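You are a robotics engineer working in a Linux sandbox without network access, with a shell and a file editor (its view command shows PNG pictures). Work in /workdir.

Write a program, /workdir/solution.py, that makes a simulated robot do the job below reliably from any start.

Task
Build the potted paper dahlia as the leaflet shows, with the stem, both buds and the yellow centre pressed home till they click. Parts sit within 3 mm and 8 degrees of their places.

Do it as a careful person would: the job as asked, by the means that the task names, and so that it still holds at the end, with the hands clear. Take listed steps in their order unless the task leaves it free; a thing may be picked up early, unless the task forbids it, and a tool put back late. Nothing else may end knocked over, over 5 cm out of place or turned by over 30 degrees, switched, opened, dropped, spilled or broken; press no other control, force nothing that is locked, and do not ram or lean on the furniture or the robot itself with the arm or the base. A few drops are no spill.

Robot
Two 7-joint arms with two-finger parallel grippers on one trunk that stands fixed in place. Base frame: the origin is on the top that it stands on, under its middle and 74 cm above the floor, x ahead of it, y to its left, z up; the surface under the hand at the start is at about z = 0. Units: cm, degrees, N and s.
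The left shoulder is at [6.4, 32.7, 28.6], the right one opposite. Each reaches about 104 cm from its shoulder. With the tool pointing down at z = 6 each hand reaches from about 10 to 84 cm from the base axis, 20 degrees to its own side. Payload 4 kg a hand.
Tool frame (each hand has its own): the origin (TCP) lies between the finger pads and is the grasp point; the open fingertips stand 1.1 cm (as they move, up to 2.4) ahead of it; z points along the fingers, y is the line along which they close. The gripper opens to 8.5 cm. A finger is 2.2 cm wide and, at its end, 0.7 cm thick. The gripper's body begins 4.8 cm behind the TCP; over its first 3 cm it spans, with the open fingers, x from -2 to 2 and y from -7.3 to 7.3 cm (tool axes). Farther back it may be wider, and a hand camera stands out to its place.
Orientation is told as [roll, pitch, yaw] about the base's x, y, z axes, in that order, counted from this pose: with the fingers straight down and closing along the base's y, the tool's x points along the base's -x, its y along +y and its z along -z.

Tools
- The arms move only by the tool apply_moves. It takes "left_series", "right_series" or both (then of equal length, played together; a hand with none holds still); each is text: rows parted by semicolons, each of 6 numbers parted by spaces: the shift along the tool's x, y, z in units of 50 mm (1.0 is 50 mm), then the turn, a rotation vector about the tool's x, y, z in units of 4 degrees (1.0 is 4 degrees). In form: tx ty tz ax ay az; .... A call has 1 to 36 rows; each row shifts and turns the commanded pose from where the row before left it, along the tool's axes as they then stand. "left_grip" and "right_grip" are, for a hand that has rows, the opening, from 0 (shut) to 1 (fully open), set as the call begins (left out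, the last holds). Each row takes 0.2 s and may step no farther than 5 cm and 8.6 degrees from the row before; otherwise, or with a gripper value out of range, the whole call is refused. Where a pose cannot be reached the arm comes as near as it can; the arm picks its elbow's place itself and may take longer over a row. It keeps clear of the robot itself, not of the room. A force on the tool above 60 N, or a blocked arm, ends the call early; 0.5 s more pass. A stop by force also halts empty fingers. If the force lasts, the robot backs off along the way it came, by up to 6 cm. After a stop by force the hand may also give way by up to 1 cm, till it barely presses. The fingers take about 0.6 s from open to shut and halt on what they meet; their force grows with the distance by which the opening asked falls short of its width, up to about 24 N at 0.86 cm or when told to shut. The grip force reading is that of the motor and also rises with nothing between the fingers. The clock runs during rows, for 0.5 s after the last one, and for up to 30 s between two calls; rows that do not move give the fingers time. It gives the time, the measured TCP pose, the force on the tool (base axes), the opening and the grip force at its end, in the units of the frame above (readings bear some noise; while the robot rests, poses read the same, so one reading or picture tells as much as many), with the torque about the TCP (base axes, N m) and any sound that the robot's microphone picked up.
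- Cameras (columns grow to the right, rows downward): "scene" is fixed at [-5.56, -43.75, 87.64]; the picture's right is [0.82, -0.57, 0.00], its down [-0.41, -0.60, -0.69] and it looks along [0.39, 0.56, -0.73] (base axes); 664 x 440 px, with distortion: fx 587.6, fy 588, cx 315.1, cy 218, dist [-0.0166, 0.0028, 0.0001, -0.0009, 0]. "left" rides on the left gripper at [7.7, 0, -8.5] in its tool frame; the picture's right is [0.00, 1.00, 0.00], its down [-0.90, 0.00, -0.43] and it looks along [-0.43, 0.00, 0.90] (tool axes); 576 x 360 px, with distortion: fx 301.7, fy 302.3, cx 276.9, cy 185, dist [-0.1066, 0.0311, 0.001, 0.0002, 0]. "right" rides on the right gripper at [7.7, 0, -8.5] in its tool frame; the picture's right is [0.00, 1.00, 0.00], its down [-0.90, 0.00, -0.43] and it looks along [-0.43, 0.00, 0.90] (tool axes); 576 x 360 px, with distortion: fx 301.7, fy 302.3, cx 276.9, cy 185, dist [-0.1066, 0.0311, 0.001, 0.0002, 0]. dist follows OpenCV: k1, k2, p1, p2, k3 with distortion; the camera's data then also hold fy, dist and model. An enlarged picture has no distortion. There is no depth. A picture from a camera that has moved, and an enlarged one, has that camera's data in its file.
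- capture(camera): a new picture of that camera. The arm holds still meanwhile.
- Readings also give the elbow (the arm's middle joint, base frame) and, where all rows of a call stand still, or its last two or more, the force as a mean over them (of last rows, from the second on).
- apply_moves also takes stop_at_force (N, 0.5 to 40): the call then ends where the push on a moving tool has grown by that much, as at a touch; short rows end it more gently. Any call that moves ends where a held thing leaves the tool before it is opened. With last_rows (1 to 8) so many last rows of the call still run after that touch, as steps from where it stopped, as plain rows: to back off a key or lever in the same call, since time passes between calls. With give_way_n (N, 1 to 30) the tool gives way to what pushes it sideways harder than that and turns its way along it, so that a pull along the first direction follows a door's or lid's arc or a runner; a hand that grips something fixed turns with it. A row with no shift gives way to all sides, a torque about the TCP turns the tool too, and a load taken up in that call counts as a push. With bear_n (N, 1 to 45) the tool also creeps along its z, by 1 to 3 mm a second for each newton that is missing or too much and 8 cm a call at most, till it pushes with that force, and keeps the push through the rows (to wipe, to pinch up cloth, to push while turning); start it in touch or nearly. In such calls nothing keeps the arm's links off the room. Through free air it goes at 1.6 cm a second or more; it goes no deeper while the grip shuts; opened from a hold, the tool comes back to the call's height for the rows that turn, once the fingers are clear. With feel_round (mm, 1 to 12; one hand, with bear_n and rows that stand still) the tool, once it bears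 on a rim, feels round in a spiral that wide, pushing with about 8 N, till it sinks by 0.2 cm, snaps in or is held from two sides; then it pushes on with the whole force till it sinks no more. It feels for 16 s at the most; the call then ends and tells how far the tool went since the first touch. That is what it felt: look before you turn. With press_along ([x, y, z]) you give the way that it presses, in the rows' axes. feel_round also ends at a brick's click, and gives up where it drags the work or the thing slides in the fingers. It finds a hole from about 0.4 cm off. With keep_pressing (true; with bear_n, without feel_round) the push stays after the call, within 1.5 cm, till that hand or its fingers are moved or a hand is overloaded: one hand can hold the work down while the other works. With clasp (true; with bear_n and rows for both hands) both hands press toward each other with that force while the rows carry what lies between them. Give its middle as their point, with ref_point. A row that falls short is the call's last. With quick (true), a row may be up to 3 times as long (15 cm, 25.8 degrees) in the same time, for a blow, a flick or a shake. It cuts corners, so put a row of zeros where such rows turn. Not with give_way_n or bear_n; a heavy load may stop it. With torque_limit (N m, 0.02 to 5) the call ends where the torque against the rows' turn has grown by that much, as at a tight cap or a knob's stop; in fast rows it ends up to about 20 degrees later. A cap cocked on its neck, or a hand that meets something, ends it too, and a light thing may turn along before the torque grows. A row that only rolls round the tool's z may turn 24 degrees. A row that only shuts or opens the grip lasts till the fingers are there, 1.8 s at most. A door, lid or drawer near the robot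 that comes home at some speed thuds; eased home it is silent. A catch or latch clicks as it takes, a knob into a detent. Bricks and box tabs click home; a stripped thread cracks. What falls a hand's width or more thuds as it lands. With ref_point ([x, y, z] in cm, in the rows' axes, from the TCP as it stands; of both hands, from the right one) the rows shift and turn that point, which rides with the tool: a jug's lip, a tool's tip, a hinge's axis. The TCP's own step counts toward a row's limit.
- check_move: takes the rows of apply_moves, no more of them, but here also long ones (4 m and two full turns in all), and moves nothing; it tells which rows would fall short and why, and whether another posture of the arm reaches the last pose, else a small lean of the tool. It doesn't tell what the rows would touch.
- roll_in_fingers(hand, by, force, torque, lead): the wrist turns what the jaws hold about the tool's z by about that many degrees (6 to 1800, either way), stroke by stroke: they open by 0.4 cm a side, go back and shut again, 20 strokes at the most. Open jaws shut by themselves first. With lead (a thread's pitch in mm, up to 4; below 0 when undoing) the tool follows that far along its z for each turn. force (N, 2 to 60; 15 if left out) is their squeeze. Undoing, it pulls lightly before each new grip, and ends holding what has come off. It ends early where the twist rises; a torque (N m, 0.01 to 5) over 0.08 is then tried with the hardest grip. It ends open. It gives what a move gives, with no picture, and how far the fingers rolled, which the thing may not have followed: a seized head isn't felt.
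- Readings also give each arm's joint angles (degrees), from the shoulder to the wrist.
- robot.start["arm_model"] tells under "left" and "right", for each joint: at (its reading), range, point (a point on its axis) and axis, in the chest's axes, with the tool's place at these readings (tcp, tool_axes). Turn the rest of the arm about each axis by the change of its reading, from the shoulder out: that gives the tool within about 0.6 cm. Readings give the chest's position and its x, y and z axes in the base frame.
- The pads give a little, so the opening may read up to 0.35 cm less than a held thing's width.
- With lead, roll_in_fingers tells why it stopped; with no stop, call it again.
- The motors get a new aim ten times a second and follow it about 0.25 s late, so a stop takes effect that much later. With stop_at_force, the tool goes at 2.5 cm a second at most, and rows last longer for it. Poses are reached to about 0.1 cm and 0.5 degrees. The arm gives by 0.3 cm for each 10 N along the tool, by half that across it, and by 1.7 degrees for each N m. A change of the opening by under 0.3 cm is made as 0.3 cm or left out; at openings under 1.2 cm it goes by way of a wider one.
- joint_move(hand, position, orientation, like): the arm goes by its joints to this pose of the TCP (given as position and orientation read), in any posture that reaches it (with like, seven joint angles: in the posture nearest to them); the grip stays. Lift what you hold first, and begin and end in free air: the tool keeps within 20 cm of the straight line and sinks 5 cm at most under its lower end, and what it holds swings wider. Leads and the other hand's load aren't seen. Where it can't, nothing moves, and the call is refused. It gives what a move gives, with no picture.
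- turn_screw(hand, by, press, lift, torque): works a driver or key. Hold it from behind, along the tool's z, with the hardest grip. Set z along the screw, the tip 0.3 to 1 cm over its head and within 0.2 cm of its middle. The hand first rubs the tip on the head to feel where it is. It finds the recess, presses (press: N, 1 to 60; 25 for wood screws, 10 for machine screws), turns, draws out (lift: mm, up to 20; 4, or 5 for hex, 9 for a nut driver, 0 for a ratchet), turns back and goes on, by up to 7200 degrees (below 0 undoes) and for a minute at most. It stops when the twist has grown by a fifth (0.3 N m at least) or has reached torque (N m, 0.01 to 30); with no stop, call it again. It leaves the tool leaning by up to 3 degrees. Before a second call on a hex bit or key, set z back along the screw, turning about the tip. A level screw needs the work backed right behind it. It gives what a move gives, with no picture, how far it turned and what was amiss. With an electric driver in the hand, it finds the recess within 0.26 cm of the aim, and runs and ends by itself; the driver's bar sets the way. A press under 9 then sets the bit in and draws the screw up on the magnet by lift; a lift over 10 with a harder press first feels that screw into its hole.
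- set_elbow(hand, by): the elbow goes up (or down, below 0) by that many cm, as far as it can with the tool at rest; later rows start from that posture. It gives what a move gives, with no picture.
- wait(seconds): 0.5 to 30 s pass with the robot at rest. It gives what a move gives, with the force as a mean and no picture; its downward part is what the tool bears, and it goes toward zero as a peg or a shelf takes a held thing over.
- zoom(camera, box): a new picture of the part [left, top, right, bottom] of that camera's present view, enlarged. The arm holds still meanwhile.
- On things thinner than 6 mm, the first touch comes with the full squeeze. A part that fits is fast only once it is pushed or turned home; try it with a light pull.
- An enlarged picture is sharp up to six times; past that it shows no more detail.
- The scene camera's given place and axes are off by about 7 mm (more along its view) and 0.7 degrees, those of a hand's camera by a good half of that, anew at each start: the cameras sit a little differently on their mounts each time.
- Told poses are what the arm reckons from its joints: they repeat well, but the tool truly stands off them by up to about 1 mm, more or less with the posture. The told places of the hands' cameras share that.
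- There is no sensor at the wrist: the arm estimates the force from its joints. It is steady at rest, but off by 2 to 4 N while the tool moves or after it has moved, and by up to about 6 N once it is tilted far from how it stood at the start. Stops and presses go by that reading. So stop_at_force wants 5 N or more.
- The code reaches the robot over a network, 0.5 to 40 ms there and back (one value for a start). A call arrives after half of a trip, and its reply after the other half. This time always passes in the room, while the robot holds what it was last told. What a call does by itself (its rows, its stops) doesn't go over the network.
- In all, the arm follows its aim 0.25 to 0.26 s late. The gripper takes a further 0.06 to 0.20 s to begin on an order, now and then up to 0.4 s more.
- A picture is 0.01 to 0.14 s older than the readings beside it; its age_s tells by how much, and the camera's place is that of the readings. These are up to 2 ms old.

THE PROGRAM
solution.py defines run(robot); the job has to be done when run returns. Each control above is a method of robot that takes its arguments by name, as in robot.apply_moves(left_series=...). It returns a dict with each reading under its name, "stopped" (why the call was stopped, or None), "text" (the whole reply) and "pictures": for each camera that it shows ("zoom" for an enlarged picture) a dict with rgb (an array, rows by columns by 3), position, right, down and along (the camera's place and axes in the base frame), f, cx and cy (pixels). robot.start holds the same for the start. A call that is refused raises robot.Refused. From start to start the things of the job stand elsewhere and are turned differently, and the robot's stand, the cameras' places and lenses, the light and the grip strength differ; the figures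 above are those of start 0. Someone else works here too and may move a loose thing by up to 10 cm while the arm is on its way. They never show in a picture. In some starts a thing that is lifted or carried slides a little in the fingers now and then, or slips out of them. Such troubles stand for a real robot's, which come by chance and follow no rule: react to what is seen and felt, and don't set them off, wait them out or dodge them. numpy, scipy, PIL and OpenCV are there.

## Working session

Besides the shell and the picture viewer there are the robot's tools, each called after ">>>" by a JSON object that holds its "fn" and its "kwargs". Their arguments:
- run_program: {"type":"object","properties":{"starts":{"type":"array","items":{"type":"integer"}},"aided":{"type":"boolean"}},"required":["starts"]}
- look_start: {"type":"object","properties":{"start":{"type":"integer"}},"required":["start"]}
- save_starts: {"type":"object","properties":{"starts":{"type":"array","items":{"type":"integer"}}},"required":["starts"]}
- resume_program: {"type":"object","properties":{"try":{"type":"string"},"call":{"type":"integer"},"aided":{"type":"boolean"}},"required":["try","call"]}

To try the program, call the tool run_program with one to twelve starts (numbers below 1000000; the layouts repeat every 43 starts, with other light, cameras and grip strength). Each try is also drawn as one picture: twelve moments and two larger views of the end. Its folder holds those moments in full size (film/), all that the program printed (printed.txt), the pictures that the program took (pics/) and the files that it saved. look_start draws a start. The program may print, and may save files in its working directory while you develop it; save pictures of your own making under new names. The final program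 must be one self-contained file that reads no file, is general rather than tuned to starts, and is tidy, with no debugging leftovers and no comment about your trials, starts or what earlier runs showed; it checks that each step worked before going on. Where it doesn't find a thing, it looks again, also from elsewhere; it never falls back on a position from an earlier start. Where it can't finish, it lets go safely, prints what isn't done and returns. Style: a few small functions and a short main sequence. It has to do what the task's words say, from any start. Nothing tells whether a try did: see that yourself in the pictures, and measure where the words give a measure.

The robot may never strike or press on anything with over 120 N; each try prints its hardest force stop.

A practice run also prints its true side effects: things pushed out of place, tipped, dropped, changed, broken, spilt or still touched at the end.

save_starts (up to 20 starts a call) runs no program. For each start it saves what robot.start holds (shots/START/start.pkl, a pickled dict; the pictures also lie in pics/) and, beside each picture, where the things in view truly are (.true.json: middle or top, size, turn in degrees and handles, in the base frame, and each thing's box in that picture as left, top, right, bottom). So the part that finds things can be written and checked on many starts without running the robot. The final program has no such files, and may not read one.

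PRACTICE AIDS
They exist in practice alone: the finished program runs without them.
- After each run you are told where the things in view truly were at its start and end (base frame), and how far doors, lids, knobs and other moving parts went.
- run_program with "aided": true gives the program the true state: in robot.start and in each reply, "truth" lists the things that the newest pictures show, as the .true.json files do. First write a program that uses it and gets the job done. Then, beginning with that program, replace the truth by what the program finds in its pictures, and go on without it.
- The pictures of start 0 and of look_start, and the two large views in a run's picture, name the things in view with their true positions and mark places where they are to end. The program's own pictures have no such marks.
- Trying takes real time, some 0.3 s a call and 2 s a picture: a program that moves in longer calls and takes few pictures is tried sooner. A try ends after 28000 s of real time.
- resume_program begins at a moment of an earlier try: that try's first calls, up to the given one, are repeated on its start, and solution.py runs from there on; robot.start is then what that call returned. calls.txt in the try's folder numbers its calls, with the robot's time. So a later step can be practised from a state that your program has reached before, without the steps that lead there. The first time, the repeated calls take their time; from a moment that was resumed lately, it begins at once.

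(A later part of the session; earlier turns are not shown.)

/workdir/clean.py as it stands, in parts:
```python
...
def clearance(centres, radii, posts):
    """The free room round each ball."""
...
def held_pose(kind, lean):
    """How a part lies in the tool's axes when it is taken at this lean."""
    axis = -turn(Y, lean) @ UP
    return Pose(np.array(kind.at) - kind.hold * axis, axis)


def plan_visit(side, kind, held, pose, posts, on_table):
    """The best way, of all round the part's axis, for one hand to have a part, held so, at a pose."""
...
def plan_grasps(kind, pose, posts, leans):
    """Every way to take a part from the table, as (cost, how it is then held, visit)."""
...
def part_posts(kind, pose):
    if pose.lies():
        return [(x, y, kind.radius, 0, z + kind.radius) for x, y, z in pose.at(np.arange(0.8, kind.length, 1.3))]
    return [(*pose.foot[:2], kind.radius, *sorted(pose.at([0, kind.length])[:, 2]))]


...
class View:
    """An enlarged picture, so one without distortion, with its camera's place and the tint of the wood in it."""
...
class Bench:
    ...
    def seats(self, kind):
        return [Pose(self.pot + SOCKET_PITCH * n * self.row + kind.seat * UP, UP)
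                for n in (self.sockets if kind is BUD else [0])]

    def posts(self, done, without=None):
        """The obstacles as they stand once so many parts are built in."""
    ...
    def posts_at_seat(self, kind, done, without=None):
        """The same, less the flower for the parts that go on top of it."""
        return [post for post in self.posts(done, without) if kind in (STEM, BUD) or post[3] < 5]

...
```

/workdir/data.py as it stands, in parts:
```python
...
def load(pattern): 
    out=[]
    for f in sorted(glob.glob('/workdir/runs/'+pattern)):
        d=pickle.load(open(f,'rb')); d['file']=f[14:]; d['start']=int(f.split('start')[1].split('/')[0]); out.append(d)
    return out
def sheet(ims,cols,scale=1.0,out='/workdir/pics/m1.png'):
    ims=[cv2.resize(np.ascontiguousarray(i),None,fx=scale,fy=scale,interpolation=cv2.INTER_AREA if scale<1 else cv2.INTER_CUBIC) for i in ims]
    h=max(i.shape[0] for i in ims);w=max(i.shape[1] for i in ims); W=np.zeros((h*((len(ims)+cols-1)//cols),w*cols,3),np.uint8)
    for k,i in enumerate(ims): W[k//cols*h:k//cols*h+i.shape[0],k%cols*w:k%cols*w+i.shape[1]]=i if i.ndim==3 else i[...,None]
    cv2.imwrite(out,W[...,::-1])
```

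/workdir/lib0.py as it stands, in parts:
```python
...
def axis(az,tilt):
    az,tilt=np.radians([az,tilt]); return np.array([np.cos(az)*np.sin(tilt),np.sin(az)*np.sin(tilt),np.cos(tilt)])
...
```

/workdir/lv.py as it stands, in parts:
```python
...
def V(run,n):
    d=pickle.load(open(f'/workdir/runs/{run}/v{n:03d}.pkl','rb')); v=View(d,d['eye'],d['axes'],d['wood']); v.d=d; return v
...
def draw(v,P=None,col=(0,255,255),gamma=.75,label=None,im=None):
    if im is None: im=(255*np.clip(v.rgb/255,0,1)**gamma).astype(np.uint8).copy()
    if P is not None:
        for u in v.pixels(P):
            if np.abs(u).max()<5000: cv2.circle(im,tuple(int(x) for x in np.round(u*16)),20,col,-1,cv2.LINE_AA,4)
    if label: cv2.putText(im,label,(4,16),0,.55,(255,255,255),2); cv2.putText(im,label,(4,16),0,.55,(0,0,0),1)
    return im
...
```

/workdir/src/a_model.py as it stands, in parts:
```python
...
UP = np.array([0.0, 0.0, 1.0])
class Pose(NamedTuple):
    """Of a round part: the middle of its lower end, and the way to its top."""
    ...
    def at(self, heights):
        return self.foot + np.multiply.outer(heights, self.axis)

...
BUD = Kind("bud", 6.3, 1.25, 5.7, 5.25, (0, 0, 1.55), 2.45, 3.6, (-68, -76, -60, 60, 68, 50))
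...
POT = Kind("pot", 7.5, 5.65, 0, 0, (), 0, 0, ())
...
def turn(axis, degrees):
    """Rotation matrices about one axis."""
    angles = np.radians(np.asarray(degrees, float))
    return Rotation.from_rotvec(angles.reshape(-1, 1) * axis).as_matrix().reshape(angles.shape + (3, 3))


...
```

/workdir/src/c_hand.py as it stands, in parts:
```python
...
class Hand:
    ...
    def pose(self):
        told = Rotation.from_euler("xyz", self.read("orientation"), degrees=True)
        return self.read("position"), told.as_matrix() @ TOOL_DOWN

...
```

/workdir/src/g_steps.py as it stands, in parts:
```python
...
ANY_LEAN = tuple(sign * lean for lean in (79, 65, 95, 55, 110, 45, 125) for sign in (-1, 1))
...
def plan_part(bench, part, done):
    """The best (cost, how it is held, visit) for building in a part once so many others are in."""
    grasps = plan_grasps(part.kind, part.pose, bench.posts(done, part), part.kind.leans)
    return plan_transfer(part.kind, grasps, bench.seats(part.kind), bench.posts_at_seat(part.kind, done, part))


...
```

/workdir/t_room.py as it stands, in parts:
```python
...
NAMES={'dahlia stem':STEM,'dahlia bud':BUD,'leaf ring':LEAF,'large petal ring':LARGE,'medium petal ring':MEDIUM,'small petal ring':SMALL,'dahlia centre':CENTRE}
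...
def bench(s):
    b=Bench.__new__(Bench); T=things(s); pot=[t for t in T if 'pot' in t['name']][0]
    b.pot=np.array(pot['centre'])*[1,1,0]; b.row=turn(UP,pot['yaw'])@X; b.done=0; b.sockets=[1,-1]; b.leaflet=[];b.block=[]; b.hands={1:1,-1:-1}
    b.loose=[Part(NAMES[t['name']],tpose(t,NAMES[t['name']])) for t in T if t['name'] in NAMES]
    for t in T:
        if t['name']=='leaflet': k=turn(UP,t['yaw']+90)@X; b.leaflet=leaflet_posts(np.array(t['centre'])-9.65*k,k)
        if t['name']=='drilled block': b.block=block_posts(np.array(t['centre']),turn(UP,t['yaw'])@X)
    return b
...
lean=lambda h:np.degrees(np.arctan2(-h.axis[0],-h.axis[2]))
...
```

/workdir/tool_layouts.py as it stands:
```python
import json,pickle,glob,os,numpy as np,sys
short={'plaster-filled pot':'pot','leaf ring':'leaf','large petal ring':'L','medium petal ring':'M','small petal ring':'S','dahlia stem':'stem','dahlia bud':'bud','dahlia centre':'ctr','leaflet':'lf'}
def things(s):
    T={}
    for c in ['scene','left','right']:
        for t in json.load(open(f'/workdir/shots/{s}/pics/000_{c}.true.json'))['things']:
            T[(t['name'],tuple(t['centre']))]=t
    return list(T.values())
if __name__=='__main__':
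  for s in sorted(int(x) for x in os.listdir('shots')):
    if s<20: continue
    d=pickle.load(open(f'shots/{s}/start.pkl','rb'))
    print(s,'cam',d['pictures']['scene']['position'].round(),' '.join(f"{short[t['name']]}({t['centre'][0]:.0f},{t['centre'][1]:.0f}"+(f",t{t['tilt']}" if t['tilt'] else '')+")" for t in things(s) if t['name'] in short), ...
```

```bash
cd /workdir; cat t_room.py; cat data.py; cat lv.py; ls runs/027_start4; cat runs/027_start4/calls.txt | head -20 | cut -c1-200
```

```text
import sys,time
import clean as c
from clean import *
from tool_layouts import things
NAMES={'dahlia stem':STEM,'dahlia bud':BUD,'leaf ring':LEAF,'large petal ring':LARGE,'medium petal ring':MEDIUM,'small petal ring':SMALL,'dahlia centre':CENTRE}
def tpose(t,k):
    az,ti=np.radians([t['yaw']+180,t['tilt']]); a=np.array([np.cos(az)*np.sin(ti),np.sin(az)*np.sin(ti),np.cos(ti)])
    p=np.array(t['centre'])-a*k.length/2; p[2]=RESTS.get(k,[(0,0)])[0][0]; return Pose(p,a)
def bench(s):
    b=Bench.__new__(Bench); T=things(s); pot=[t for t in T if 'pot' in t['name']][0]
    b.pot=np.array(pot['centre'])*[1,1,0]; b.row=turn(UP,pot['yaw'])@X; b.done=0; b.sockets=[1,-1]; b.leaflet=[];b.block=[]; b.hands={1:1,-1:-1}
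    b.loose=[Part(NAMES[t['name']],tpose(t,NAMES[t['name']])) for t in T if t['name'] in NAMES]
    for t in T:
        if t['name']=='leaflet': k=turn(UP,t['yaw']+90)@X; b.leaflet=leaflet_posts(np.array(t['centre'])-9.65*k,k)
        if t['name']=='drilled block': b.block=block_posts(np.array(t['centre']),turn(UP,t['yaw'])@X)
    return b
out=[]; cur={}
lean=lambda h:np.degrees(np.arctan2(-h.axis[0],-h.axis[2]))
def take(b,p,h,v): b.loose.remove(p); cur['k']=p.kind; out.append(f'[move {p.kind.name[:3]} {lean(h):.0f}/{v.cost:.0f}]')
c.take=take; c.carry=lambda h,g,p,on_table:(g[0],None); c.put_down=lambda b,h,s,v:b.loose.append(Part(cur['k'],s))
def layout(s):
    b=bench(s); out.clear(); t0=time.time()
    for k in ORDER:
        make_room(b)
        P=[(*plan_part(b,p,b.done),p) for p in b.loose if p.kind is k]
        if not P: out.append('absent'); b.done+=1; continue
        cost,h,v,p=min(P,key=lambda p:p[0]); b.loose.remove(p)
        if np.isfinite(cost):
            out.append(f"{k.name[:3]}:{'RL'[v.side>0]}{lean(h):.0f}/{cost:.0f}")
            if k is BUD: g=min(b.seats(k),key=lambda g:plan_visit(v.side,k,h,g,b.posts_at_seat(k,b.done),False).cost); b.sockets.remove(round((g.foot-b.pot)@b.row/3))
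        else: out.append(k.name+':NONE')
        b.done+=1
    print(s,' '.join(out),f'{time.time()-t0:.0f}s',flush=True)
if __name__=='__main__':
    for s in map(int,sys.argv[1:]): layout(s)
import glob,pickle,numpy as np,cv2
def load(pattern): 
    out=[]
    for f in sorted(glob.glob('/workdir/runs/'+pattern)):
        d=pickle.load(open(f,'rb')); d['file']=f[14:]; d['start']=int(f.split('start')[1].split('/')[0]); out.append(d)
    return out
def sheet(ims,cols,scale=1.0,out='/workdir/pics/m1.png'):
    ims=[cv2.resize(np.ascontiguousarray(i),None,fx=scale,fy=scale,interpolation=cv2.INTER_AREA if scale<1 else cv2.INTER_CUBIC) for i in ims]
    h=max(i.shape[0] for i in ims);w=max(i.shape[1] for i in ims); W=np.zeros((h*((len(ims)+cols-1)//cols),w*cols,3),np.uint8)
    for k,i in enumerate(ims): W[k//cols*h:k//cols*h+i.shape[0],k%cols*w:k%cols*w+i.shape[1]]=i if i.ndim==3 else i[...,None]
    cv2.imwrite(out,W[...,::-1])
"""live-run helpers"""
import pickle,glob,sys,numpy as np,cv2
from data import sheet
from clean import *
import clean as c
NAMES={'dahlia stem':STEM,'dahlia bud':BUD,'leaf ring':LEAF,'large petal ring':LARGE,'medium petal ring':MEDIUM,'small petal ring':SMALL,'dahlia centre':CENTRE,'plaster-filled pot':POT}
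KINDS={k.name:k for k in NAMES.values()}
def V(run,n):
    d=pickle.load(open(f'/workdir/runs/{run}/v{n:03d}.pkl','rb')); v=View(d,d['eye'],d['axes'],d['wood']); v.d=d; return v
def fits(run):
    out=[]
    with open(f'/workdir/runs/{run}/fits.pkl','rb') as f:
        while True:
            try: out.append(pickle.load(f))
            except EOFError: return out
def draw(v,P=None,col=(0,255,255),gamma=.75,label=None,im=None):
    if im is None: im=(255*np.clip(v.rgb/255,0,1)**gamma).astype(np.uint8).copy()
    if P is not None:
        for u in v.pixels(P):
            if np.abs(u).max()<5000: cv2.circle(im,tuple(int(x) for x in np.round(u*16)),20,col,-1,cv2.LINE_AA,4)
    if label: cv2.putText(im,label,(4,16),0,.55,(255,255,255),2); cv2.putText(im,label,(4,16),0,.55,(0,0,0),1)
    return im
def show(items,cols=3,scale=.75):
    ims=[]
    for run,n in items:
        v=V(run,n); F=[f for f in fits(run) if n in f['views']]; P=None
        if F: f=max(F,key=lambda f:f['match']); P=round_edges(Shape(*f['shape']),Pose(*f['pose']),v.eye)[0]
        ims.append(draw(v,P,label=f'{run[4:]} v{n}'))
    sheet(ims,cols,scale)
if __name__=='__main__':
    it=[];run=None
    for a in sys.argv[1:]:
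        if 'start' in a: run=a
        else: it.append((run,int(a)))
    show(it)
calls.txt
film
film.png
fits.pkl
log.txt
pics
printed.txt
solution.py
v001.pkl
v002.pkl
v003.pkl
v004.pkl
v005.pkl
v006.pkl
v007.pkl
v008.pkl
v009.pkl
v010.pkl
v011.pkl
v012.pkl
v013.pkl
v014.pkl
v015.pkl
v016.pkl
v017.pkl
v018.pkl
v019.pkl
v020.pkl
v021.pkl
v022.pkl
v023.pkl
v024.pkl
v025.pkl
v026.pkl
v027.pkl
v028.pkl
v029.pkl
v030.pkl
v031.pkl
v032.pkl
v033.pkl
v034.pkl
v035.pkl
v036.pkl
v037.pkl
v038.pkl
v039.pkl
v040.pkl
v041.pkl
1 0.9 s apply_moves
2 1.6 s apply_moves
3 4.4 s joint_move
4 8.6 s joint_move
5 14.3 s joint_move
6 14.3 s zoom
7 14.7 s zoom
8 14.7 s zoom
9 14.8 s zoom
10 16.5 s zoom
11 16.8 s zoom
12 17.1 s zoom
13 17.5 s zoom
14 17.8 s zoom
15 19.2 s zoom
16 19.5 s zoom
17 23.2 s joint_move
18 23.3 s zoom
19 23.6 s zoom
20 23.9 s zoom
```

```bash
cd /workdir; cat > t_sock.py <<'E'
import sys
from t_room import *
for s in map(int,sys.argv[1:]):
    b=bench(s); out=f'{s:2d} pot ({b.pot[0]:.0f},{b.pot[1]:.0f})'
    for n in (1,-1):
        b.sockets=[n]; seat=b.seats(BUD)[0]; posts=b.posts_at_seat(BUD,2)
        C={(side,l):plan_visit(side,BUD,held_pose(BUD,l),seat,posts,False).cost for side in(1,-1) for l in (-76,-68,-60,-50,40,50,60,68)}
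        best=sorted(C,key=C.get)[:3]; neg=min((k for k in C if k[1]<-55),key=C.get)
        out+=f' | az {np.degrees(np.arctan2(*(n*b.row)[1::-1])):4.0f} '+' '.join(f"{'RL'[k[0]>0]}{k[1]}/{C[k]:.0f}" for k in best)+f" neg {C[neg]:.0f}"
    print(out,flush=True)
E
python3 t_sock.py $(seq 0 42)
```

```text
 0 pot (41,16) | az  -81 R-76/0 R-68/0 R-60/0 neg 0 | az   99 L40/0 L60/0 L50/0 neg 1
 1 pot (29,-5) | az   57 L-50/0 L40/0 L50/0 neg 0 | az -123 L-60/0 L60/0 L-68/0 neg 0
 2 pot (17,15) | az   77 L50/3 L-76/3 L-50/3 neg 3 | az -103 R60/1 R68/1 R40/2 neg 6
 3 pot (29,-17) | az  -98 R40/1 R60/1 R50/2 neg 2 | az   82 L-68/0 L-60/0 L-50/0 neg 0
 4 pot (35,11) | az -146 L50/0 R-50/0 R40/0 neg 0 | az   34 L50/0 L60/0 L40/0 neg 1
 5 pot (25,-18) | az  -10 L40/1 L50/1 L-50/1 neg 1 | az  170 L-68/0 L-60/0 L-50/0 neg 0
 6 pot (35,-4) | az  176 L-50/0 L40/0 L50/0 neg 0 | az   -4 R-50/1 R50/1 R60/1 neg 1
 7 pot (35,-1) | az  -63 R-50/0 R40/0 R50/0 neg 0 | az  117 R40/0 L68/0 R50/0 neg 0
 8 pot (38,8) | az  149 R-68/0 R-60/0 R-50/0 neg 0 | az  -31 R-68/0 R-60/0 R-50/0 neg 0
 9 pot (15,20) | az  -83 R-50/0 R40/0 R50/0 neg 0 | az   97 R60/5 L-76/8 R-60/9 neg 8
10 pot (14,19) | az -177 R-68/0 R-60/0 R60/0 neg 0 | az    3 R-68/0 R-60/0 R-50/0 neg 0
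11 pot (24,6) | az  -80 R40/0 R50/0 R60/0 neg 1 | az  100 L68/1 L60/1 L-76/2 neg 2
12 pot (26,24) | az -129 R-60/0 R-50/0 R40/0 neg 0 | az   51 L40/2 L60/2 L-76/2 neg 2
13 pot (34,5) | az  -84 R-50/0 R40/0 R50/0 neg 0 | az   96 L40/0 L50/0 L68/0 neg 1
14 pot (18,11) | az   11 R-50/0 R50/0 R60/0 neg 0 | az -169 R40/1 R-50/1 R50/1 neg 2
15 pot (28,-10) | az  -38 R40/0 R50/0 R-50/1 neg 1 | az  142 L40/0 R40/0 R50/2 neg 2
16 pot (34,-1) | az  100 L-50/0 L50/0 L60/0 neg 0 | az  -80 R-50/0 R40/0 R50/0 neg 0
17 pot (43,-2) | az  127 L40/0 R-60/0 R-50/0 neg 0 | az  -53 R-60/0 R-50/0 R40/0 neg 0
18 pot (33,8) | az   80 L40/0 L68/0 L60/0 neg 1 | az -100 R-50/0 R40/0 R50/0 neg 0
19 pot (33,9) | az   79 L40/0 L60/0 L68/0 neg 1 | az -101 R-50/0 R40/0 R50/0 neg 0
20 pot (35,4) | az   33 L40/0 L60/0 L68/0 neg 0 | az -147 L40/0 L50/0 L60/0 neg 0
21 pot (30,14) | az  -80 R-60/0 R-50/0 R40/0 neg 0 | az  100 L40/0 L60/1 L68/1 neg 1
22 pot (28,-0) | az  176 L40/0 R40/0 L-50/1 neg 1 | az   -4 R50/0 R-50/0 R-60/1 neg 1
23 pot (19,15) | az  -67 R-50/0 R40/0 R50/0 neg 0 | az  113 R60/5 L-76/8 L68/9 neg 8
24 pot (23,6) | az  -12 R-50/0 R40/0 R50/0 neg 0 | az  168 R40/0 R-50/0 R50/0 neg 1
25 pot (31,1) | az  -28 R-50/0 R40/0 R50/0 neg 1 | az  152 R-50/0 R40/0 R50/0 neg 1
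26 pot (26,9) | az  -72 R-50/0 R40/0 R50/0 neg 0 | az  108 L-76/2 L68/4 L-68/4 neg 2
27 pot (14,1) | az -174 L60/6 R60/7 L40/7 neg 8 | az    6 L40/0 R40/0 R50/0 neg 1
28 pot (44,-10) | az -115 R-50/0 R40/0 R50/0 neg 0 | az   65 L-60/0 L-50/0 L40/0 neg 0
29 pot (37,2) | az    5 L40/1 L-50/1 L50/2 neg 8 | az -175 L-50/0 L40/0 L50/0 neg 0
30 pot (38,8) | az -173 L40/0 L50/0 L60/0 neg 0 | az    7 L40/1 L-50/2 L50/2 neg 3
31 pot (32,10) | az  -32 R-60/0 R-50/0 R40/0 neg 0 | az  148 R-50/0 R40/0 R50/0 neg 0
32 pot (46,9) | az   11 R60/5 L60/5 L-50/7 neg 8 | az -169 L-50/0 L40/0 L50/0 neg 0
33 pot (14,19) | az   -9 R-68/0 R-60/0 R-50/0 neg 0 | az  171 R-68/0 R68/0 R-60/0 neg 0
34 pot (36,9) | az -149 L40/0 L50/0 R-50/0 neg 1 | az   31 L40/0 L68/0 L-50/0 neg 1
35 pot (25,8) | az  -76 R-50/0 R40/0 R50/0 neg 0 | az  104 L68/1 L60/2 L-68/2 neg 2
36 pot (36,-1) | az   13 L40/1 L-76/1 L-50/1 neg 1 | az -167 L-50/0 L40/0 L50/0 neg 0
37 pot (34,8) | az   88 L40/0 L60/0 L50/0 neg 1 | az  -92 R-50/0 R40/0 R50/0 neg 0
38 pot (41,3) | az  -89 R-50/0 R40/0 R50/0 neg 0 | az   91 L-50/0 L40/0 L50/0 neg 1
39 pot (30,29) | az  -81 R-76/0 R-68/0 R-60/0 neg 0 | az   99 L40/1 L60/2 L-76/2 neg 2
40 pot (25,18) | az    7 R40/1 R50/1 R-50/1 neg 1 | az -173 R-68/0 R-60/0 R-50/0 neg 0
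41 pot (27,8) | az   90 L60/0 L50/0 L40/1 neg 1 | az  -90 R40/0 R50/0 R60/0 neg 1
42 pot (16,5) | az   49 L40/0 L50/1 L68/1 neg 1 | az -131 L40/5 L-50/6 L60/7 neg 12
```

```bash
cd /workdir; python3 t_room.py 4 20 36 37; cat > t6.py <<'E'
import sys
from t_room import *
for s in map(int,sys.argv[1:]):
    b=bench(s); print('layout',s,'pot',b.pot[:2].round(1),b.row[:2].round(2))
    for p in b.loose:
        if p.kind is BUD:
            print(' bud',p.pose.foot.round(1),p.pose.axis.round(2))
            print('   grasps',[f"{'RL'[v.side>0]}{lean(h):.0f}/{v.cost:.0f}" for c_,h,v in plan_grasps(BUD,p.pose,b.posts(1,p),ANY_LEAN)])
            for n in (1,-1):
                b.sockets=[n]; print('   socket',n,plan_part(b,p,2)[0])
E
python3 t6.py 4 20 36 37; grep -n "measure.*bud" runs/027_start4/log.txt | cut -c1-160
```

```text
4 [move cen 79/0] ste:L-0/1 bud:L-76/3 bud:L-76/6 lea:R-0/0 lar:L-0/0 med:R-0/0 sma:R-0/0 cen:L-70/1 8s
20 ste:R-0/1 bud:L-68/1 bud:NONE lea:R-0/0 lar:L-0/0 med:R-0/0 sma:R-0/0 cen:L-78/3 8s
36 ste:R-0/1 bud:R-76/2 bud:NONE lea:L-0/1 lar:L-0/0 med:L-0/0 sma:R-0/0 cen:R-78/11 8s
37 ste:R-0/1 bud:R-68/1 bud:NONE lea:L-0/1 lar:L-0/0 med:R-0/0 sma:R-0/0 cen:L-78/2 8s
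layout 4 pot [35.4 11.1] [-0.83 -0.56]
 bud [40.9 -4.1  0.2] [-0.97  0.19  0.17]
   grasps ['L-79/1', 'L79/1', 'L-65/3', 'L65/3', 'L-95/5', 'L95/5', 'L-55/6', 'L55/6', 'L-45/11', 'L45/8', 'R-79/1', 'R79/1', 'R-65/3', 'R65/3', 'R-95/2', 'R95/2', 'R-55/5', 'R55/5', 'R-45/11', 'R45/8']
   socket 1 3.495931169000768
   socket -1 3.1882016156511668
 bud [ 37.9 -30.7   0.2] [-0.75 -0.63  0.19]
   grasps ['L-79/3', 'L79/3', 'L-65/7', 'L65/7', 'L-95/0', 'L95/0', 'L-110/2', 'L110/2', 'L-125/5', 'R-79/4', 'R79/4', 'R-65/11', 'R65/11', 'R-95/1', 'R95/0', 'R-110/6', 'R110/7']
   socket 1 5.9549719129096035
   socket -1 5.6472423595600025
layout 20 pot [35.4  3.6] [0.84 0.54]
 bud [ 52.4 -24.3   0.2] [-0.92 -0.35  0.19]
   grasps []
   socket 1 inf
   socket -1 inf
 bud [ 53.6 -16.1   0.2] [-0.98 -0.1   0.19]
   grasps ['L-79/0', 'L79/0', 'L-65/0', 'L65/0', 'L-95/3', 'L95/6', 'L-55/1', 'L55/1', 'L-45/3', 'L45/3', 'R-79/1', 'R79/0', 'R-65/1', 'R65/1', 'R-95/11', 'R95/14', 'R-55/4', 'R55/4', 'R-45/10', 'R45/10']
   socket 1 0.527891785645064
   socket -1 0.5523271511873158
layout 36 pot [35.9 -1.3] [0.97 0.22]
 bud [ 49.4 -21.6   0.2] [-0.86  0.48  0.17]
   grasps []
   socket 1 inf
   socket -1 inf
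 bud [ 43.6 -32.1   0.2] [ 0.96 -0.19  0.19]
   grasps ['L-95/3', 'L95/3', 'L-110/2', 'L110/2', 'L-125/6', 'L125/7', 'R-79/0', 'R79/2', 'R-65/3', 'R65/4', 'R-95/1', 'R95/3', 'R-110/14', 'R110/14']
   socket 1 24.880689262966065
   socket -1 1.7923836968496247
layout 37 pot [34.   8.2] [0.03 1.  ]
 bud [29.8 32.5  0.2] [-0.64 -0.74  0.19]
   grasps ['L-79/9', 'L79/9', 'L-95/5', 'L95/5', 'L-110/5', 'L110/4', 'L-125/12', 'L125/12', 'R-79/0', 'R79/0', 'R-65/0', 'R65/0', 'R-95/11', 'R95/11', 'R-55/1', 'R55/1', 'R-45/8', 'R45/3']
   socket 1 8.607394141784777
   socket -1 0.6344310327383827
 bud [ 39.9 -17.9   0.2] [-0.72  0.67  0.17]
   grasps []
   socket 1 inf
   socket -1 inf
5:[ 13   14] measure v8 left bud 0.5 q 0.46 mid (37.83 -3.84 0.79) tilt 79 az 44 ERR (-0.07 -0.34 -0.01) tilt 80 yaw -11.0
14:[ 29   33] measure v21 right bud 0.5 q 0.39 mid (35.35 -32.64 0.79) tilt 79 az 40 ERR (-0.15 0.06 -0.01) tilt 79 yaw 40.0
35:[ 82  145] measure v36 left bud 0.3 q 0.53 mid (35.46 -32.86 0.78) tilt 79 az 40 ERR (-0.04 -0.16 -0.02) tilt 79 yaw 40.0
```

```bash
cd /workdir; cat > t7.py <<'E'
import sys
from t_room import *
def near(b,p):
    head=p.pose.at(5.25); o=[]
    for q in b.loose:
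        if q is not p: o.append((clearance(head[None],0,part_posts(q.kind,q.pose))[0],q.kind.name))
    for n,P in (('leaflet',b.leaflet),('block',b.block),('pot',part_posts(POT,Pose(b.pot,UP)))):
        if P: o.append((clearance(head[None],0,P)[0],n))
    return [(round(float(d),1),n) for d,n in sorted(o)[:3]]
for s in (20,36,37):
    b=bench(s)
    for p in b.loose:
        if p.kind is BUD: print(s,p.pose.foot.round(1),near(b,p))
b=bench(4); p=[p for p in b.loose if p.kind is BUD][0]
a=np.radians(44+180); ax=np.array([np.cos(a)*.98,np.sin(a)*.98,.19]); p.pose=Pose(np.array([37.83,-3.84,.79])-3.15*ax,ax); print(near(b,p)); b.done=2;b.sockets=[1]
print([f"{'RL'[v.side>0]}{lean(h):.0f}/{v.cost:.0f}" for c_,h,v in plan_grasps(BUD,p.pose,b.posts(2,p),ANY_LEAN)],plan_part(b,p,2)[0])
print([(t['name'],t['centre'],t['yaw'],t['size']) for t in things(4) if t['name'] in('drilled block','leaflet')])
E
python3 t7.py; python3 lv.py 027_start4 8 36 18
```

```text
20 [ 52.4 -24.3   0.2] [(1.6, 'block'), (7.2, 'stem'), (8.2, 'bud')]
20 [ 53.6 -16.1   0.2] [(7.1, 'block'), (7.3, 'bud'), (8.2, 'small ring')]
36 [ 49.4 -21.6   0.2] [(0.3, 'block'), (1.7, 'stem'), (8.3, 'centre')]
36 [ 43.6 -32.1   0.2] [(6.1, 'block'), (10.6, 'bud'), (11.3, 'centre')]
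37 [29.8 32.5  0.2] [(8.3, 'medium ring'), (8.7, 'small ring'), (15.7, 'leaf ring')]
37 [ 39.9 -17.9   0.2] [(0.2, 'block'), (2.0, 'stem'), (10.6, 'large ring')]
[(1.7, 'block'), (9.4, 'centre'), (9.8, 'stem')]
[] inf
[('drilled block', [39.6, -15.5, 1.4], -86.0, [18.4, 4.4, 2.8]), ('leaflet', [66.4, -4.0, 13.3], -90.0, [42.0, 19.3, 26.5])]
```

View /workdir/pics/m1.png

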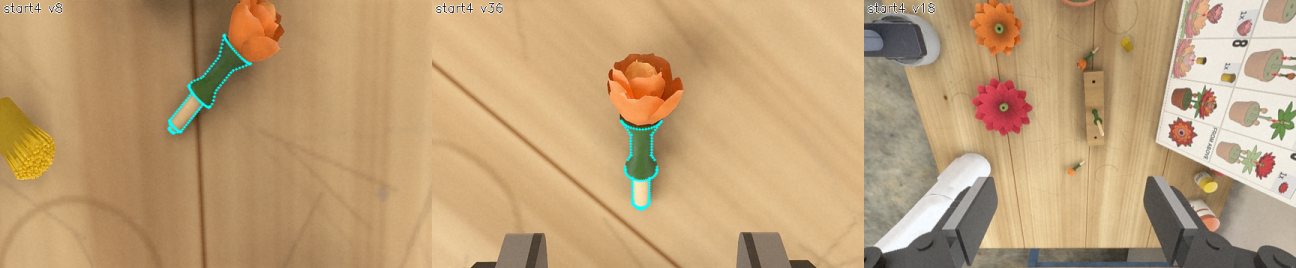

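```bash
cd /workdir; python3 lv.py 027_start5 29 33 35; cat t5.py | head -40
```

```text
from lv import *
np.set_printoptions(precision=2,suppress=True)
def grasps(pattern,name):
    for run in sorted(glob.glob('runs/'+pattern)):
        run=run[5:]; first=None; last=None; seen=set()
        for f in fits(run):
            n=f['views'][0]
            if f['ctx'][-1]=='measure' and 'take' in f['ctx']: first=None
            if f['ctx'][-1]=='check_grip' and n not in seen:
                seen.add(n); v=V(run,n); k=KINDS[v.d['load'][0]]
                if name not in k.name: continue
                if first is None: first=Pose(*v.d['load'][1:3])
                yield run,n,v,k,first
def method(v,k,held,name):
    P,A=v.d['pose']; g=Pose(P+A@held.foot,A@held.axis); piv=g.at(k.hold); y=A[:,1]; ray=unit(g.at(k.hold/2)-v.eye); perp=np.cross(ray,y)
    turns=A.T*[[.7],[3],[.7]]
    if name=='prior': return g,0
    if name=='perp': return fit_round(v,SHAPES[k],g,piv,freedoms([.2*perp,.05*y,.02*ray],turns))
    if name=='free': return fit_round(v,SHAPES[k],g,piv,freedoms(A.T*[[.15],[.05],[.15]],turns))
    if name=='slide':
        free=freedoms([.05*perp,.04*y,.25*g.axis],A.T*[[.7],[1.5],[.7]])
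        return max((fit_round(v,SHAPES[k],Pose(g.foot-s*g.axis,g.axis),piv,free) for s in np.arange(0,3,.5)),key=lambda r:r[1])
if __name__=='__main__':
    ims=[]
    for run,n,v,k,held in grasps(sys.argv[1],sys.argv[2]):
        P,A=v.d['pose']; out=[]
        for name in sys.argv[3].split(','):
            p,q=method(v,k,held,name); c=p.at(k.length/2)
            T=[t for t in v.d['truth'] if NAMES.get(t['name']) is k]
            if not T: continue
            t=min(T,key=lambda t:np.linalg.norm(t['centre']-c)); e=c-t['centre']; lat=np.cross(A[:,1],p.axis)
            out.append(f"{name} q{q:.2f} ax{e@p.axis:+.2f} lat{e@lat:+.2f} y{e@A[:,1]:+.2f} t{angle(p.axis,UP)-t['tilt']:+.0f}")
        print(run[9:],n,' | '.join(out)); ims.append(draw(v,round_edges(SHAPES[k],p,v.eye)[0],label=f'{run[9:]} {n}'))
    pickle.dump(ims,open('/tmp/ims.pkl','wb'))
```

View /workdir/pics/m1.png

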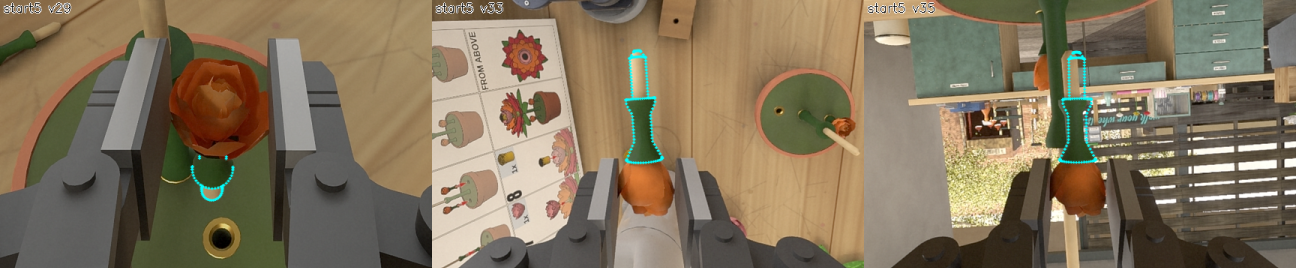

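```bash
cd /workdir; grep -H "no longer\|in the way\|missed" runs/02[5-6]*/log.txt | cut -c1-150 | head -30; ls runs | tr '\n' ' ' | cut -c1-1500
```

```text
runs/026_start1/log.txt:[267  659] TROUBLE take the bud is no longer where it was
runs/026_start1/log.txt:[287  714] TROUBLE take the bud is no longer where it was
runs/026_start1/log.txt:[307  769] TROUBLE take the bud is no longer where it was
runs/026_start11/log.txt:[218  502] TROUBLE take the bud is no longer where it was
runs/026_start11/log.txt:[364  915] TROUBLE take the bud is no longer where it was
runs/026_start6/log.txt:[328  845] TROUBLE take the bud is no longer where it was
002_start1 005_start0 006_start0 007_start0 008_start0 009_start0 010_start0 011_start0 012_start0 013_start0 014_start0 015_start0 016_start0 017_start0 018_start0 019_start36 020_start1 020_start2 020_start3 020_start4 020_start5 020_start6 021_start1 021_start10 021_start2 021_start20 021_start22 021_start26 021_start3 021_start36 021_start37 021_start41 021_start5 021_start7 022_start43 022_start44 022_start45 022_start46 022_start47 022_start48 022_start49 022_start50 022_start51 022_start52 022_start53 022_start54 023_start0 023_start1 024_start1 025_start1 026_start0 026_start1 026_start10 026_start11 026_start2 026_start3 026_start4 026_start5 026_start6 026_start7 026_start8 026_start9 027_start1 027_start3 027_start4 027_start5 
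```

```bash
cd /workdir; cat > t8.py <<'E'
from t_room import *
rows=[];XY=[]
for s in range(43):
    T=things(s); blk=[t for t in T if t['name']=='drilled block']
    for t in T:
        if t['name'] in NAMES or 'pot' in t['name']: XY.append(t['centre'][:2])
        if t['name'] in('dahlia bud','dahlia centre'):
            c=np.array(t['centre']); o=[]
            for u in T:
                if u is t or u['name'] in('dahlia stem',) or u['centre'][2]<0 or u['centre'][2]>15: continue
                d=(c-u['centre'])@turn(UP,u['yaw'])
                if u['name']=='drilled block': o.append((np.linalg.norm(np.maximum(abs(d[:2])-[9.2,2.2],0)),'block'))
                elif u['name']=='leaflet': o.append((np.linalg.norm(np.maximum(abs(d[:2])-[21,9.65],0)),'leaflet'))
                elif max(u['size'])<25: o.append((np.linalg.norm(d[:2])-max(u['size'][:2])/2,u['name']))
            d,n=min(o); rows.append((round(float(d),1),s,t['name'][7:],n,t['tilt']))
print(sorted(rows)[:30]); XY=np.array(XY); print(XY.min(0),XY.max(0))
from collections import Counter
print(Counter(t['name'] for s in range(43) for t in things(s)))
E
python3 t8.py
```

```text
[(1.7, 37, 'bud', 'block', 80), (2.0, 36, 'bud', 'block', 80), (2.1, 23, 'bud', 'block', 80), (2.2, 12, 'bud', 'block', 80), (2.9, 4, 'bud', 'block', 80), (3.3, 20, 'bud', 'block', 79), (3.3, 28, 'centre', 'dahlia bud', 84), (3.4, 28, 'bud', 'dahlia centre', 79), (3.5, 22, 'bud', 'block', 80), (3.5, 29, 'bud', 'leaflet', 79), (3.6, 34, 'centre', 'block', 84), (3.7, 22, 'bud', 'block', 80), (3.8, 1, 'bud', 'leaflet', 80), (3.8, 18, 'centre', 'medium petal ring', 84), (3.9, 32, 'bud', 'block', 79), (4.0, 36, 'bud', 'block', 79), (4.0, 38, 'bud', 'block', 80), (4.1, 26, 'centre', 'leaflet', 84), (4.2, 40, 'bud', 'block', 80), (4.3, 31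, 'bud', 'medium petal ring', 80), (4.4, 8, 'bud', 'block', 80), (4.4, 9, 'bud', 'block', 80), (4.6, 11, 'centre', 'plaster-filled pot', 84), (4.6, 31, 'centre', 'small petal ring', 84), (4.8, 9, 'centre', 'leaflet', 84), (4.9, 29, 'centre', 'leaflet', 84), (5.0, 6, 'centre', 'plaster-filled pot', 84), (5.0, 8, 'bud', 'block', 79), (5.0, 26, 'bud', 'block', 79), (5.1, 18, 'bud', 'dahlia bud', 79)]
[  1.4 -57.6] [54.5 55.6]
Counter({'dahlia bud': 86, 'dye tub': 46, 'plaster-filled pot': 43, 'leaf ring': 43, 'large petal ring': 43, 'medium petal ring': 43, 'dahlia stem': 43, 'small petal ring': 42, 'drilled block': 42, 'leaflet': 42, 'dahlia centre': 40, 'ribbon reel': 28, 'crepe fold': 15, 'plaster tub': 6})
```

```bash
cd /workdir; ls shots | tr '\n' ' '; ls shots/37 shots/37/pics; cat > t9.py <<'E'
import json,cv2,numpy as np,glob
from data import sheet
ims=[]
for s in (37,36,23,12,20,22,28,29):
    best=None
    for f in glob.glob(f'shots/{s}/pics/*.true.json'):
        T=json.load(open(f)); T=T if isinstance(T,list) else T.get('things',T)
        blk=[t for t in T if t['name']=='drilled block']; B=[t for t in T if t['name']=='dahlia bud']
        if blk and B:
            b=min(B,key=lambda t:np.linalg.norm(np.subtract(t['centre'],blk[0]['centre']))); box=b['box']; size=max(box[2]-box[0],box[3]-box[1])
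            if best is None or size>best[0]: best=(size,f,box)
    if best:
        im=cv2.imread(best[1].replace('.true.json','.png'))[...,::-1]; b=best[2]; c=((b[0]+b[2])/2,(b[1]+b[3])/2)
        crop=cv2.getRectSubPix(np.ascontiguousarray(im),(110,110),c); crop=cv2.resize(crop,(330,330),interpolation=cv2.INTER_CUBIC); cv2.putText(crop,str(s),(4,18),0,.6,(0,0,0),2); ims.append(crop)
sheet(ims,4)
E
python3 t9.py
```

```text
0 1 10 11 12 13 14 15 16 17 18 19 2 20 21 22 23 24 25 26 27 28 29 3 30 31 32 33 34 35 36 37 38 39 4 40 41 42 43 44 45 48 5 6 7 8 9 91 shots/37:
pics
start.pkl

shots/37/pics:
000_left.json
000_left.png
000_left.true.json
000_right.json
000_right.png
000_right.true.json
000_scene.json
000_scene.png
000_scene.true.jsonTraceback (most recent call last):
  File "/workdir/t9.py", line 10, in <module>
    b=min(B,key=lambda t:np.linalg.norm(np.subtract(t['centre'],blk[0]['centre']))); box=b['box']; size=max(box[2]-box[0],box[3]-box[1])
                                                                                         ~^^^^^^^
KeyError: 'box'
```

View /workdir/pics/m1.png

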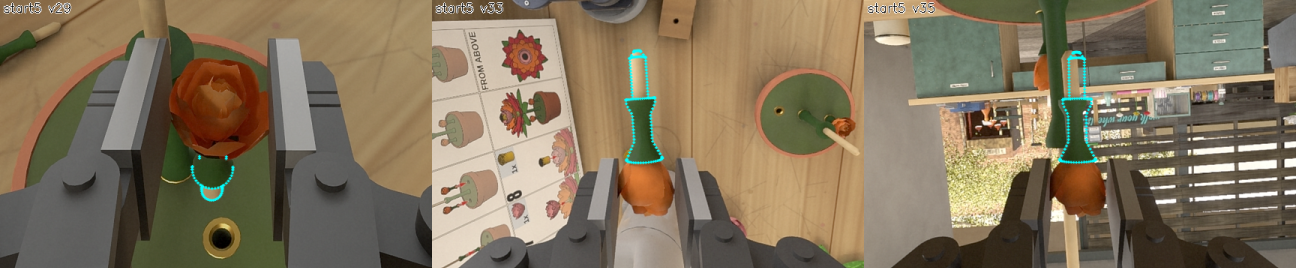

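```bash
cd /workdir; python3 -c "
import json; T=json.load(open('shots/37/pics/000_scene.true.json')); print(str(T)[:500])"; sed -i "s/box=b\['box'\]/box=[v for k,v in b.items() if 'box' in k or 'pix' in k or k=='px'][0]/" t9.py; python3 t9.py
```

```text
{'time_s': 0.0, 'things': [{'name': 'plaster-filled pot', 'centre': [34.0, 8.2, 3.8], 'size': [11.3, 11.3, 7.5], 'yaw': 88.0, 'tilt': 0, 'foot_top_z': [0.0, 7.5], 'box': [325, 195, 376, 247]}, {'name': 'leaf ring', 'centre': [36.0, 50.6, 0.7], 'size': [15.9, 16.3, 1.3], 'yaw': 5.0, 'tilt': 0, 'foot_top_z': [0.0, 1.3], 'box': [218, 130, 276, 165]}, {'name': 'large petal ring', 'centre': [18.4, -17.5, 1.3], 'size': [14.8, 14.8, 2.7], 'yaw': -174.0, 'tilt': 0, 'foot_top_z': [0.0, 2.7], 'box': [352,Traceback (most recent call last):
  File "/workdir/t9.py", line 10, in <module>
    b=min(B,key=lambda t:np.linalg.norm(np.subtract(t['centre'],blk[0]['centre']))); box=[v for k,v in b.items() if 'box' in k or 'pix' in k or k=='px'][0]; size=max(box[2]-box[0],box[3]-box[1])
                                                                                         ~~~~~~~~~~~~~~~~~~~~~~~~~~~~~~~~~~~~~~~~~~~~~~~~~~~~~~~~~~~~~~~^^^
IndexError: list index out of range
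```

```bash
cd /workdir; sed -i "s/B=\[t for t in T if t\['name'\]=='dahlia bud'\]/B=[t for t in T if t['name']=='dahlia bud' and 'box' in t]/" t9.py; python3 t9.py
```

```text
(no output)
```

View /workdir/pics/m1.png

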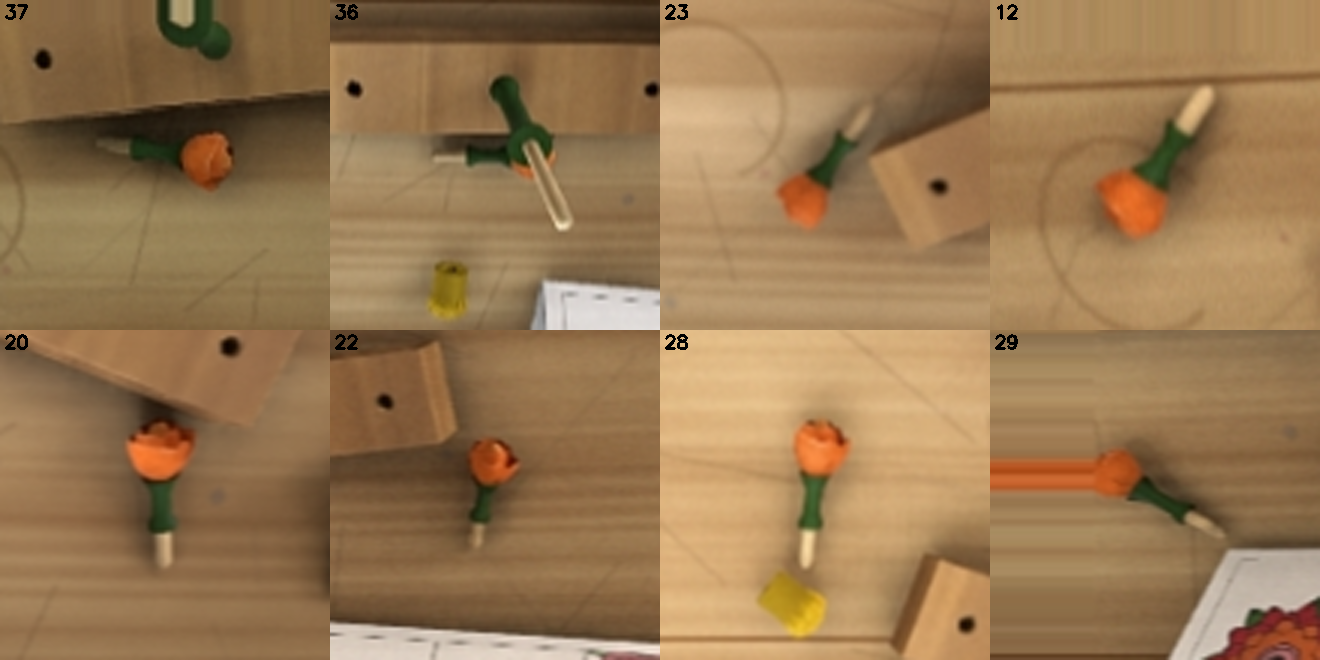

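```bash
cd /workdir; cat > t10.py <<'E'
from lv import *
run='027_start5'
for f in sorted(glob.glob(f'runs/{run}/v*.pkl')):
    d=pickle.load(open(f,'rb'))
    if d['ctx']==['cal']: break
v=View(d,*d['mount'],None)
P=[]
for y,r in ((0.7,3.75),(1.2,3.75),(1.7,3.75)):
    for z in np.arange(0,r+.01,.25): P.append((1.1,4.26+y,1.1-z))
im=draw(v,np.array(P)); im=draw(v,np.array([(1.1,4.26+y,1.1-2.75) for y in np.arange(0,2.5,.1)]),col=(255,0,0),im=im)
v2=V(run,19); im2=draw(v2)
sheet([im[:,288:],im2[:,144:432]],2,2)
E
python3 t10.py
```

```text
(no output)
```

View /workdir/pics/m1.png

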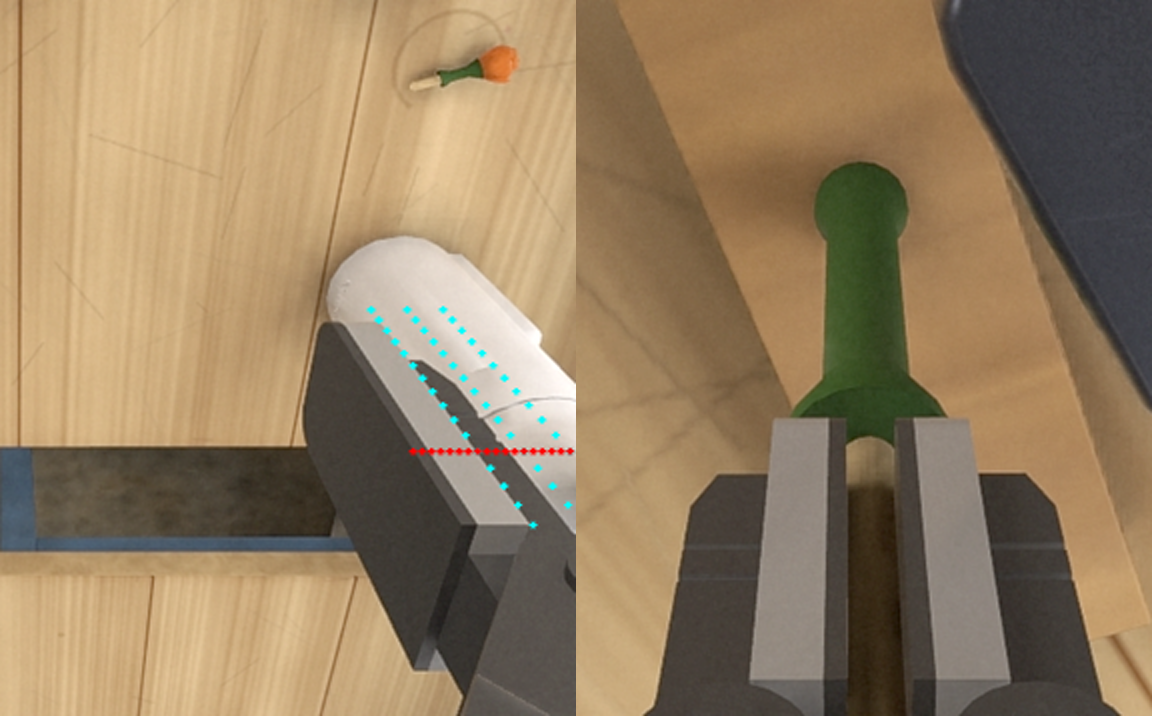

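```bash
cd /workdir; python3 lv.py 027_start3 6 81 76; python3 -c "
from tool_layouts import things
for s in (3,4,5): print([(t['name'],t['centre'],t['size']) for t in things(s) if t['name'] in ('dye tub','ribbon reel','crepe fold','plaster tub','leaflet')])
import numpy as np
from tool_layouts import things
P=np.array([t['centre'] for s in range(43) for t in things(s) if t['name'] in ('dye tub','ribbon reel','crepe fold','plaster tub')]); print(P.min(0),P.max(0)); print(sorted(P[:,0])[:12])
"
```

```text
[('leaflet', [66.7, -21.6, 13.3], [42.0, 19.3, 26.5]), ('dye tub', [72.0, -56.5, 2.7], [4.0, 4.0, 5.3]), ('ribbon reel', [63.5, 31.5, 1.1], [5.2, 5.2, 2.2])]
[('leaflet', [66.4, -4.0, 13.3], [42.0, 19.3, 26.5])]
[]
[ 51.  -68.    0.6] [75. 74.  4.]
[np.float64(51.0), np.float64(51.0), np.float64(56.0), np.float64(56.0), np.float64(56.0), np.float64(56.5), np.float64(56.5), np.float64(56.5), np.float64(58.0), np.float64(58.0), np.float64(58.5), np.float64(58.5)]
```

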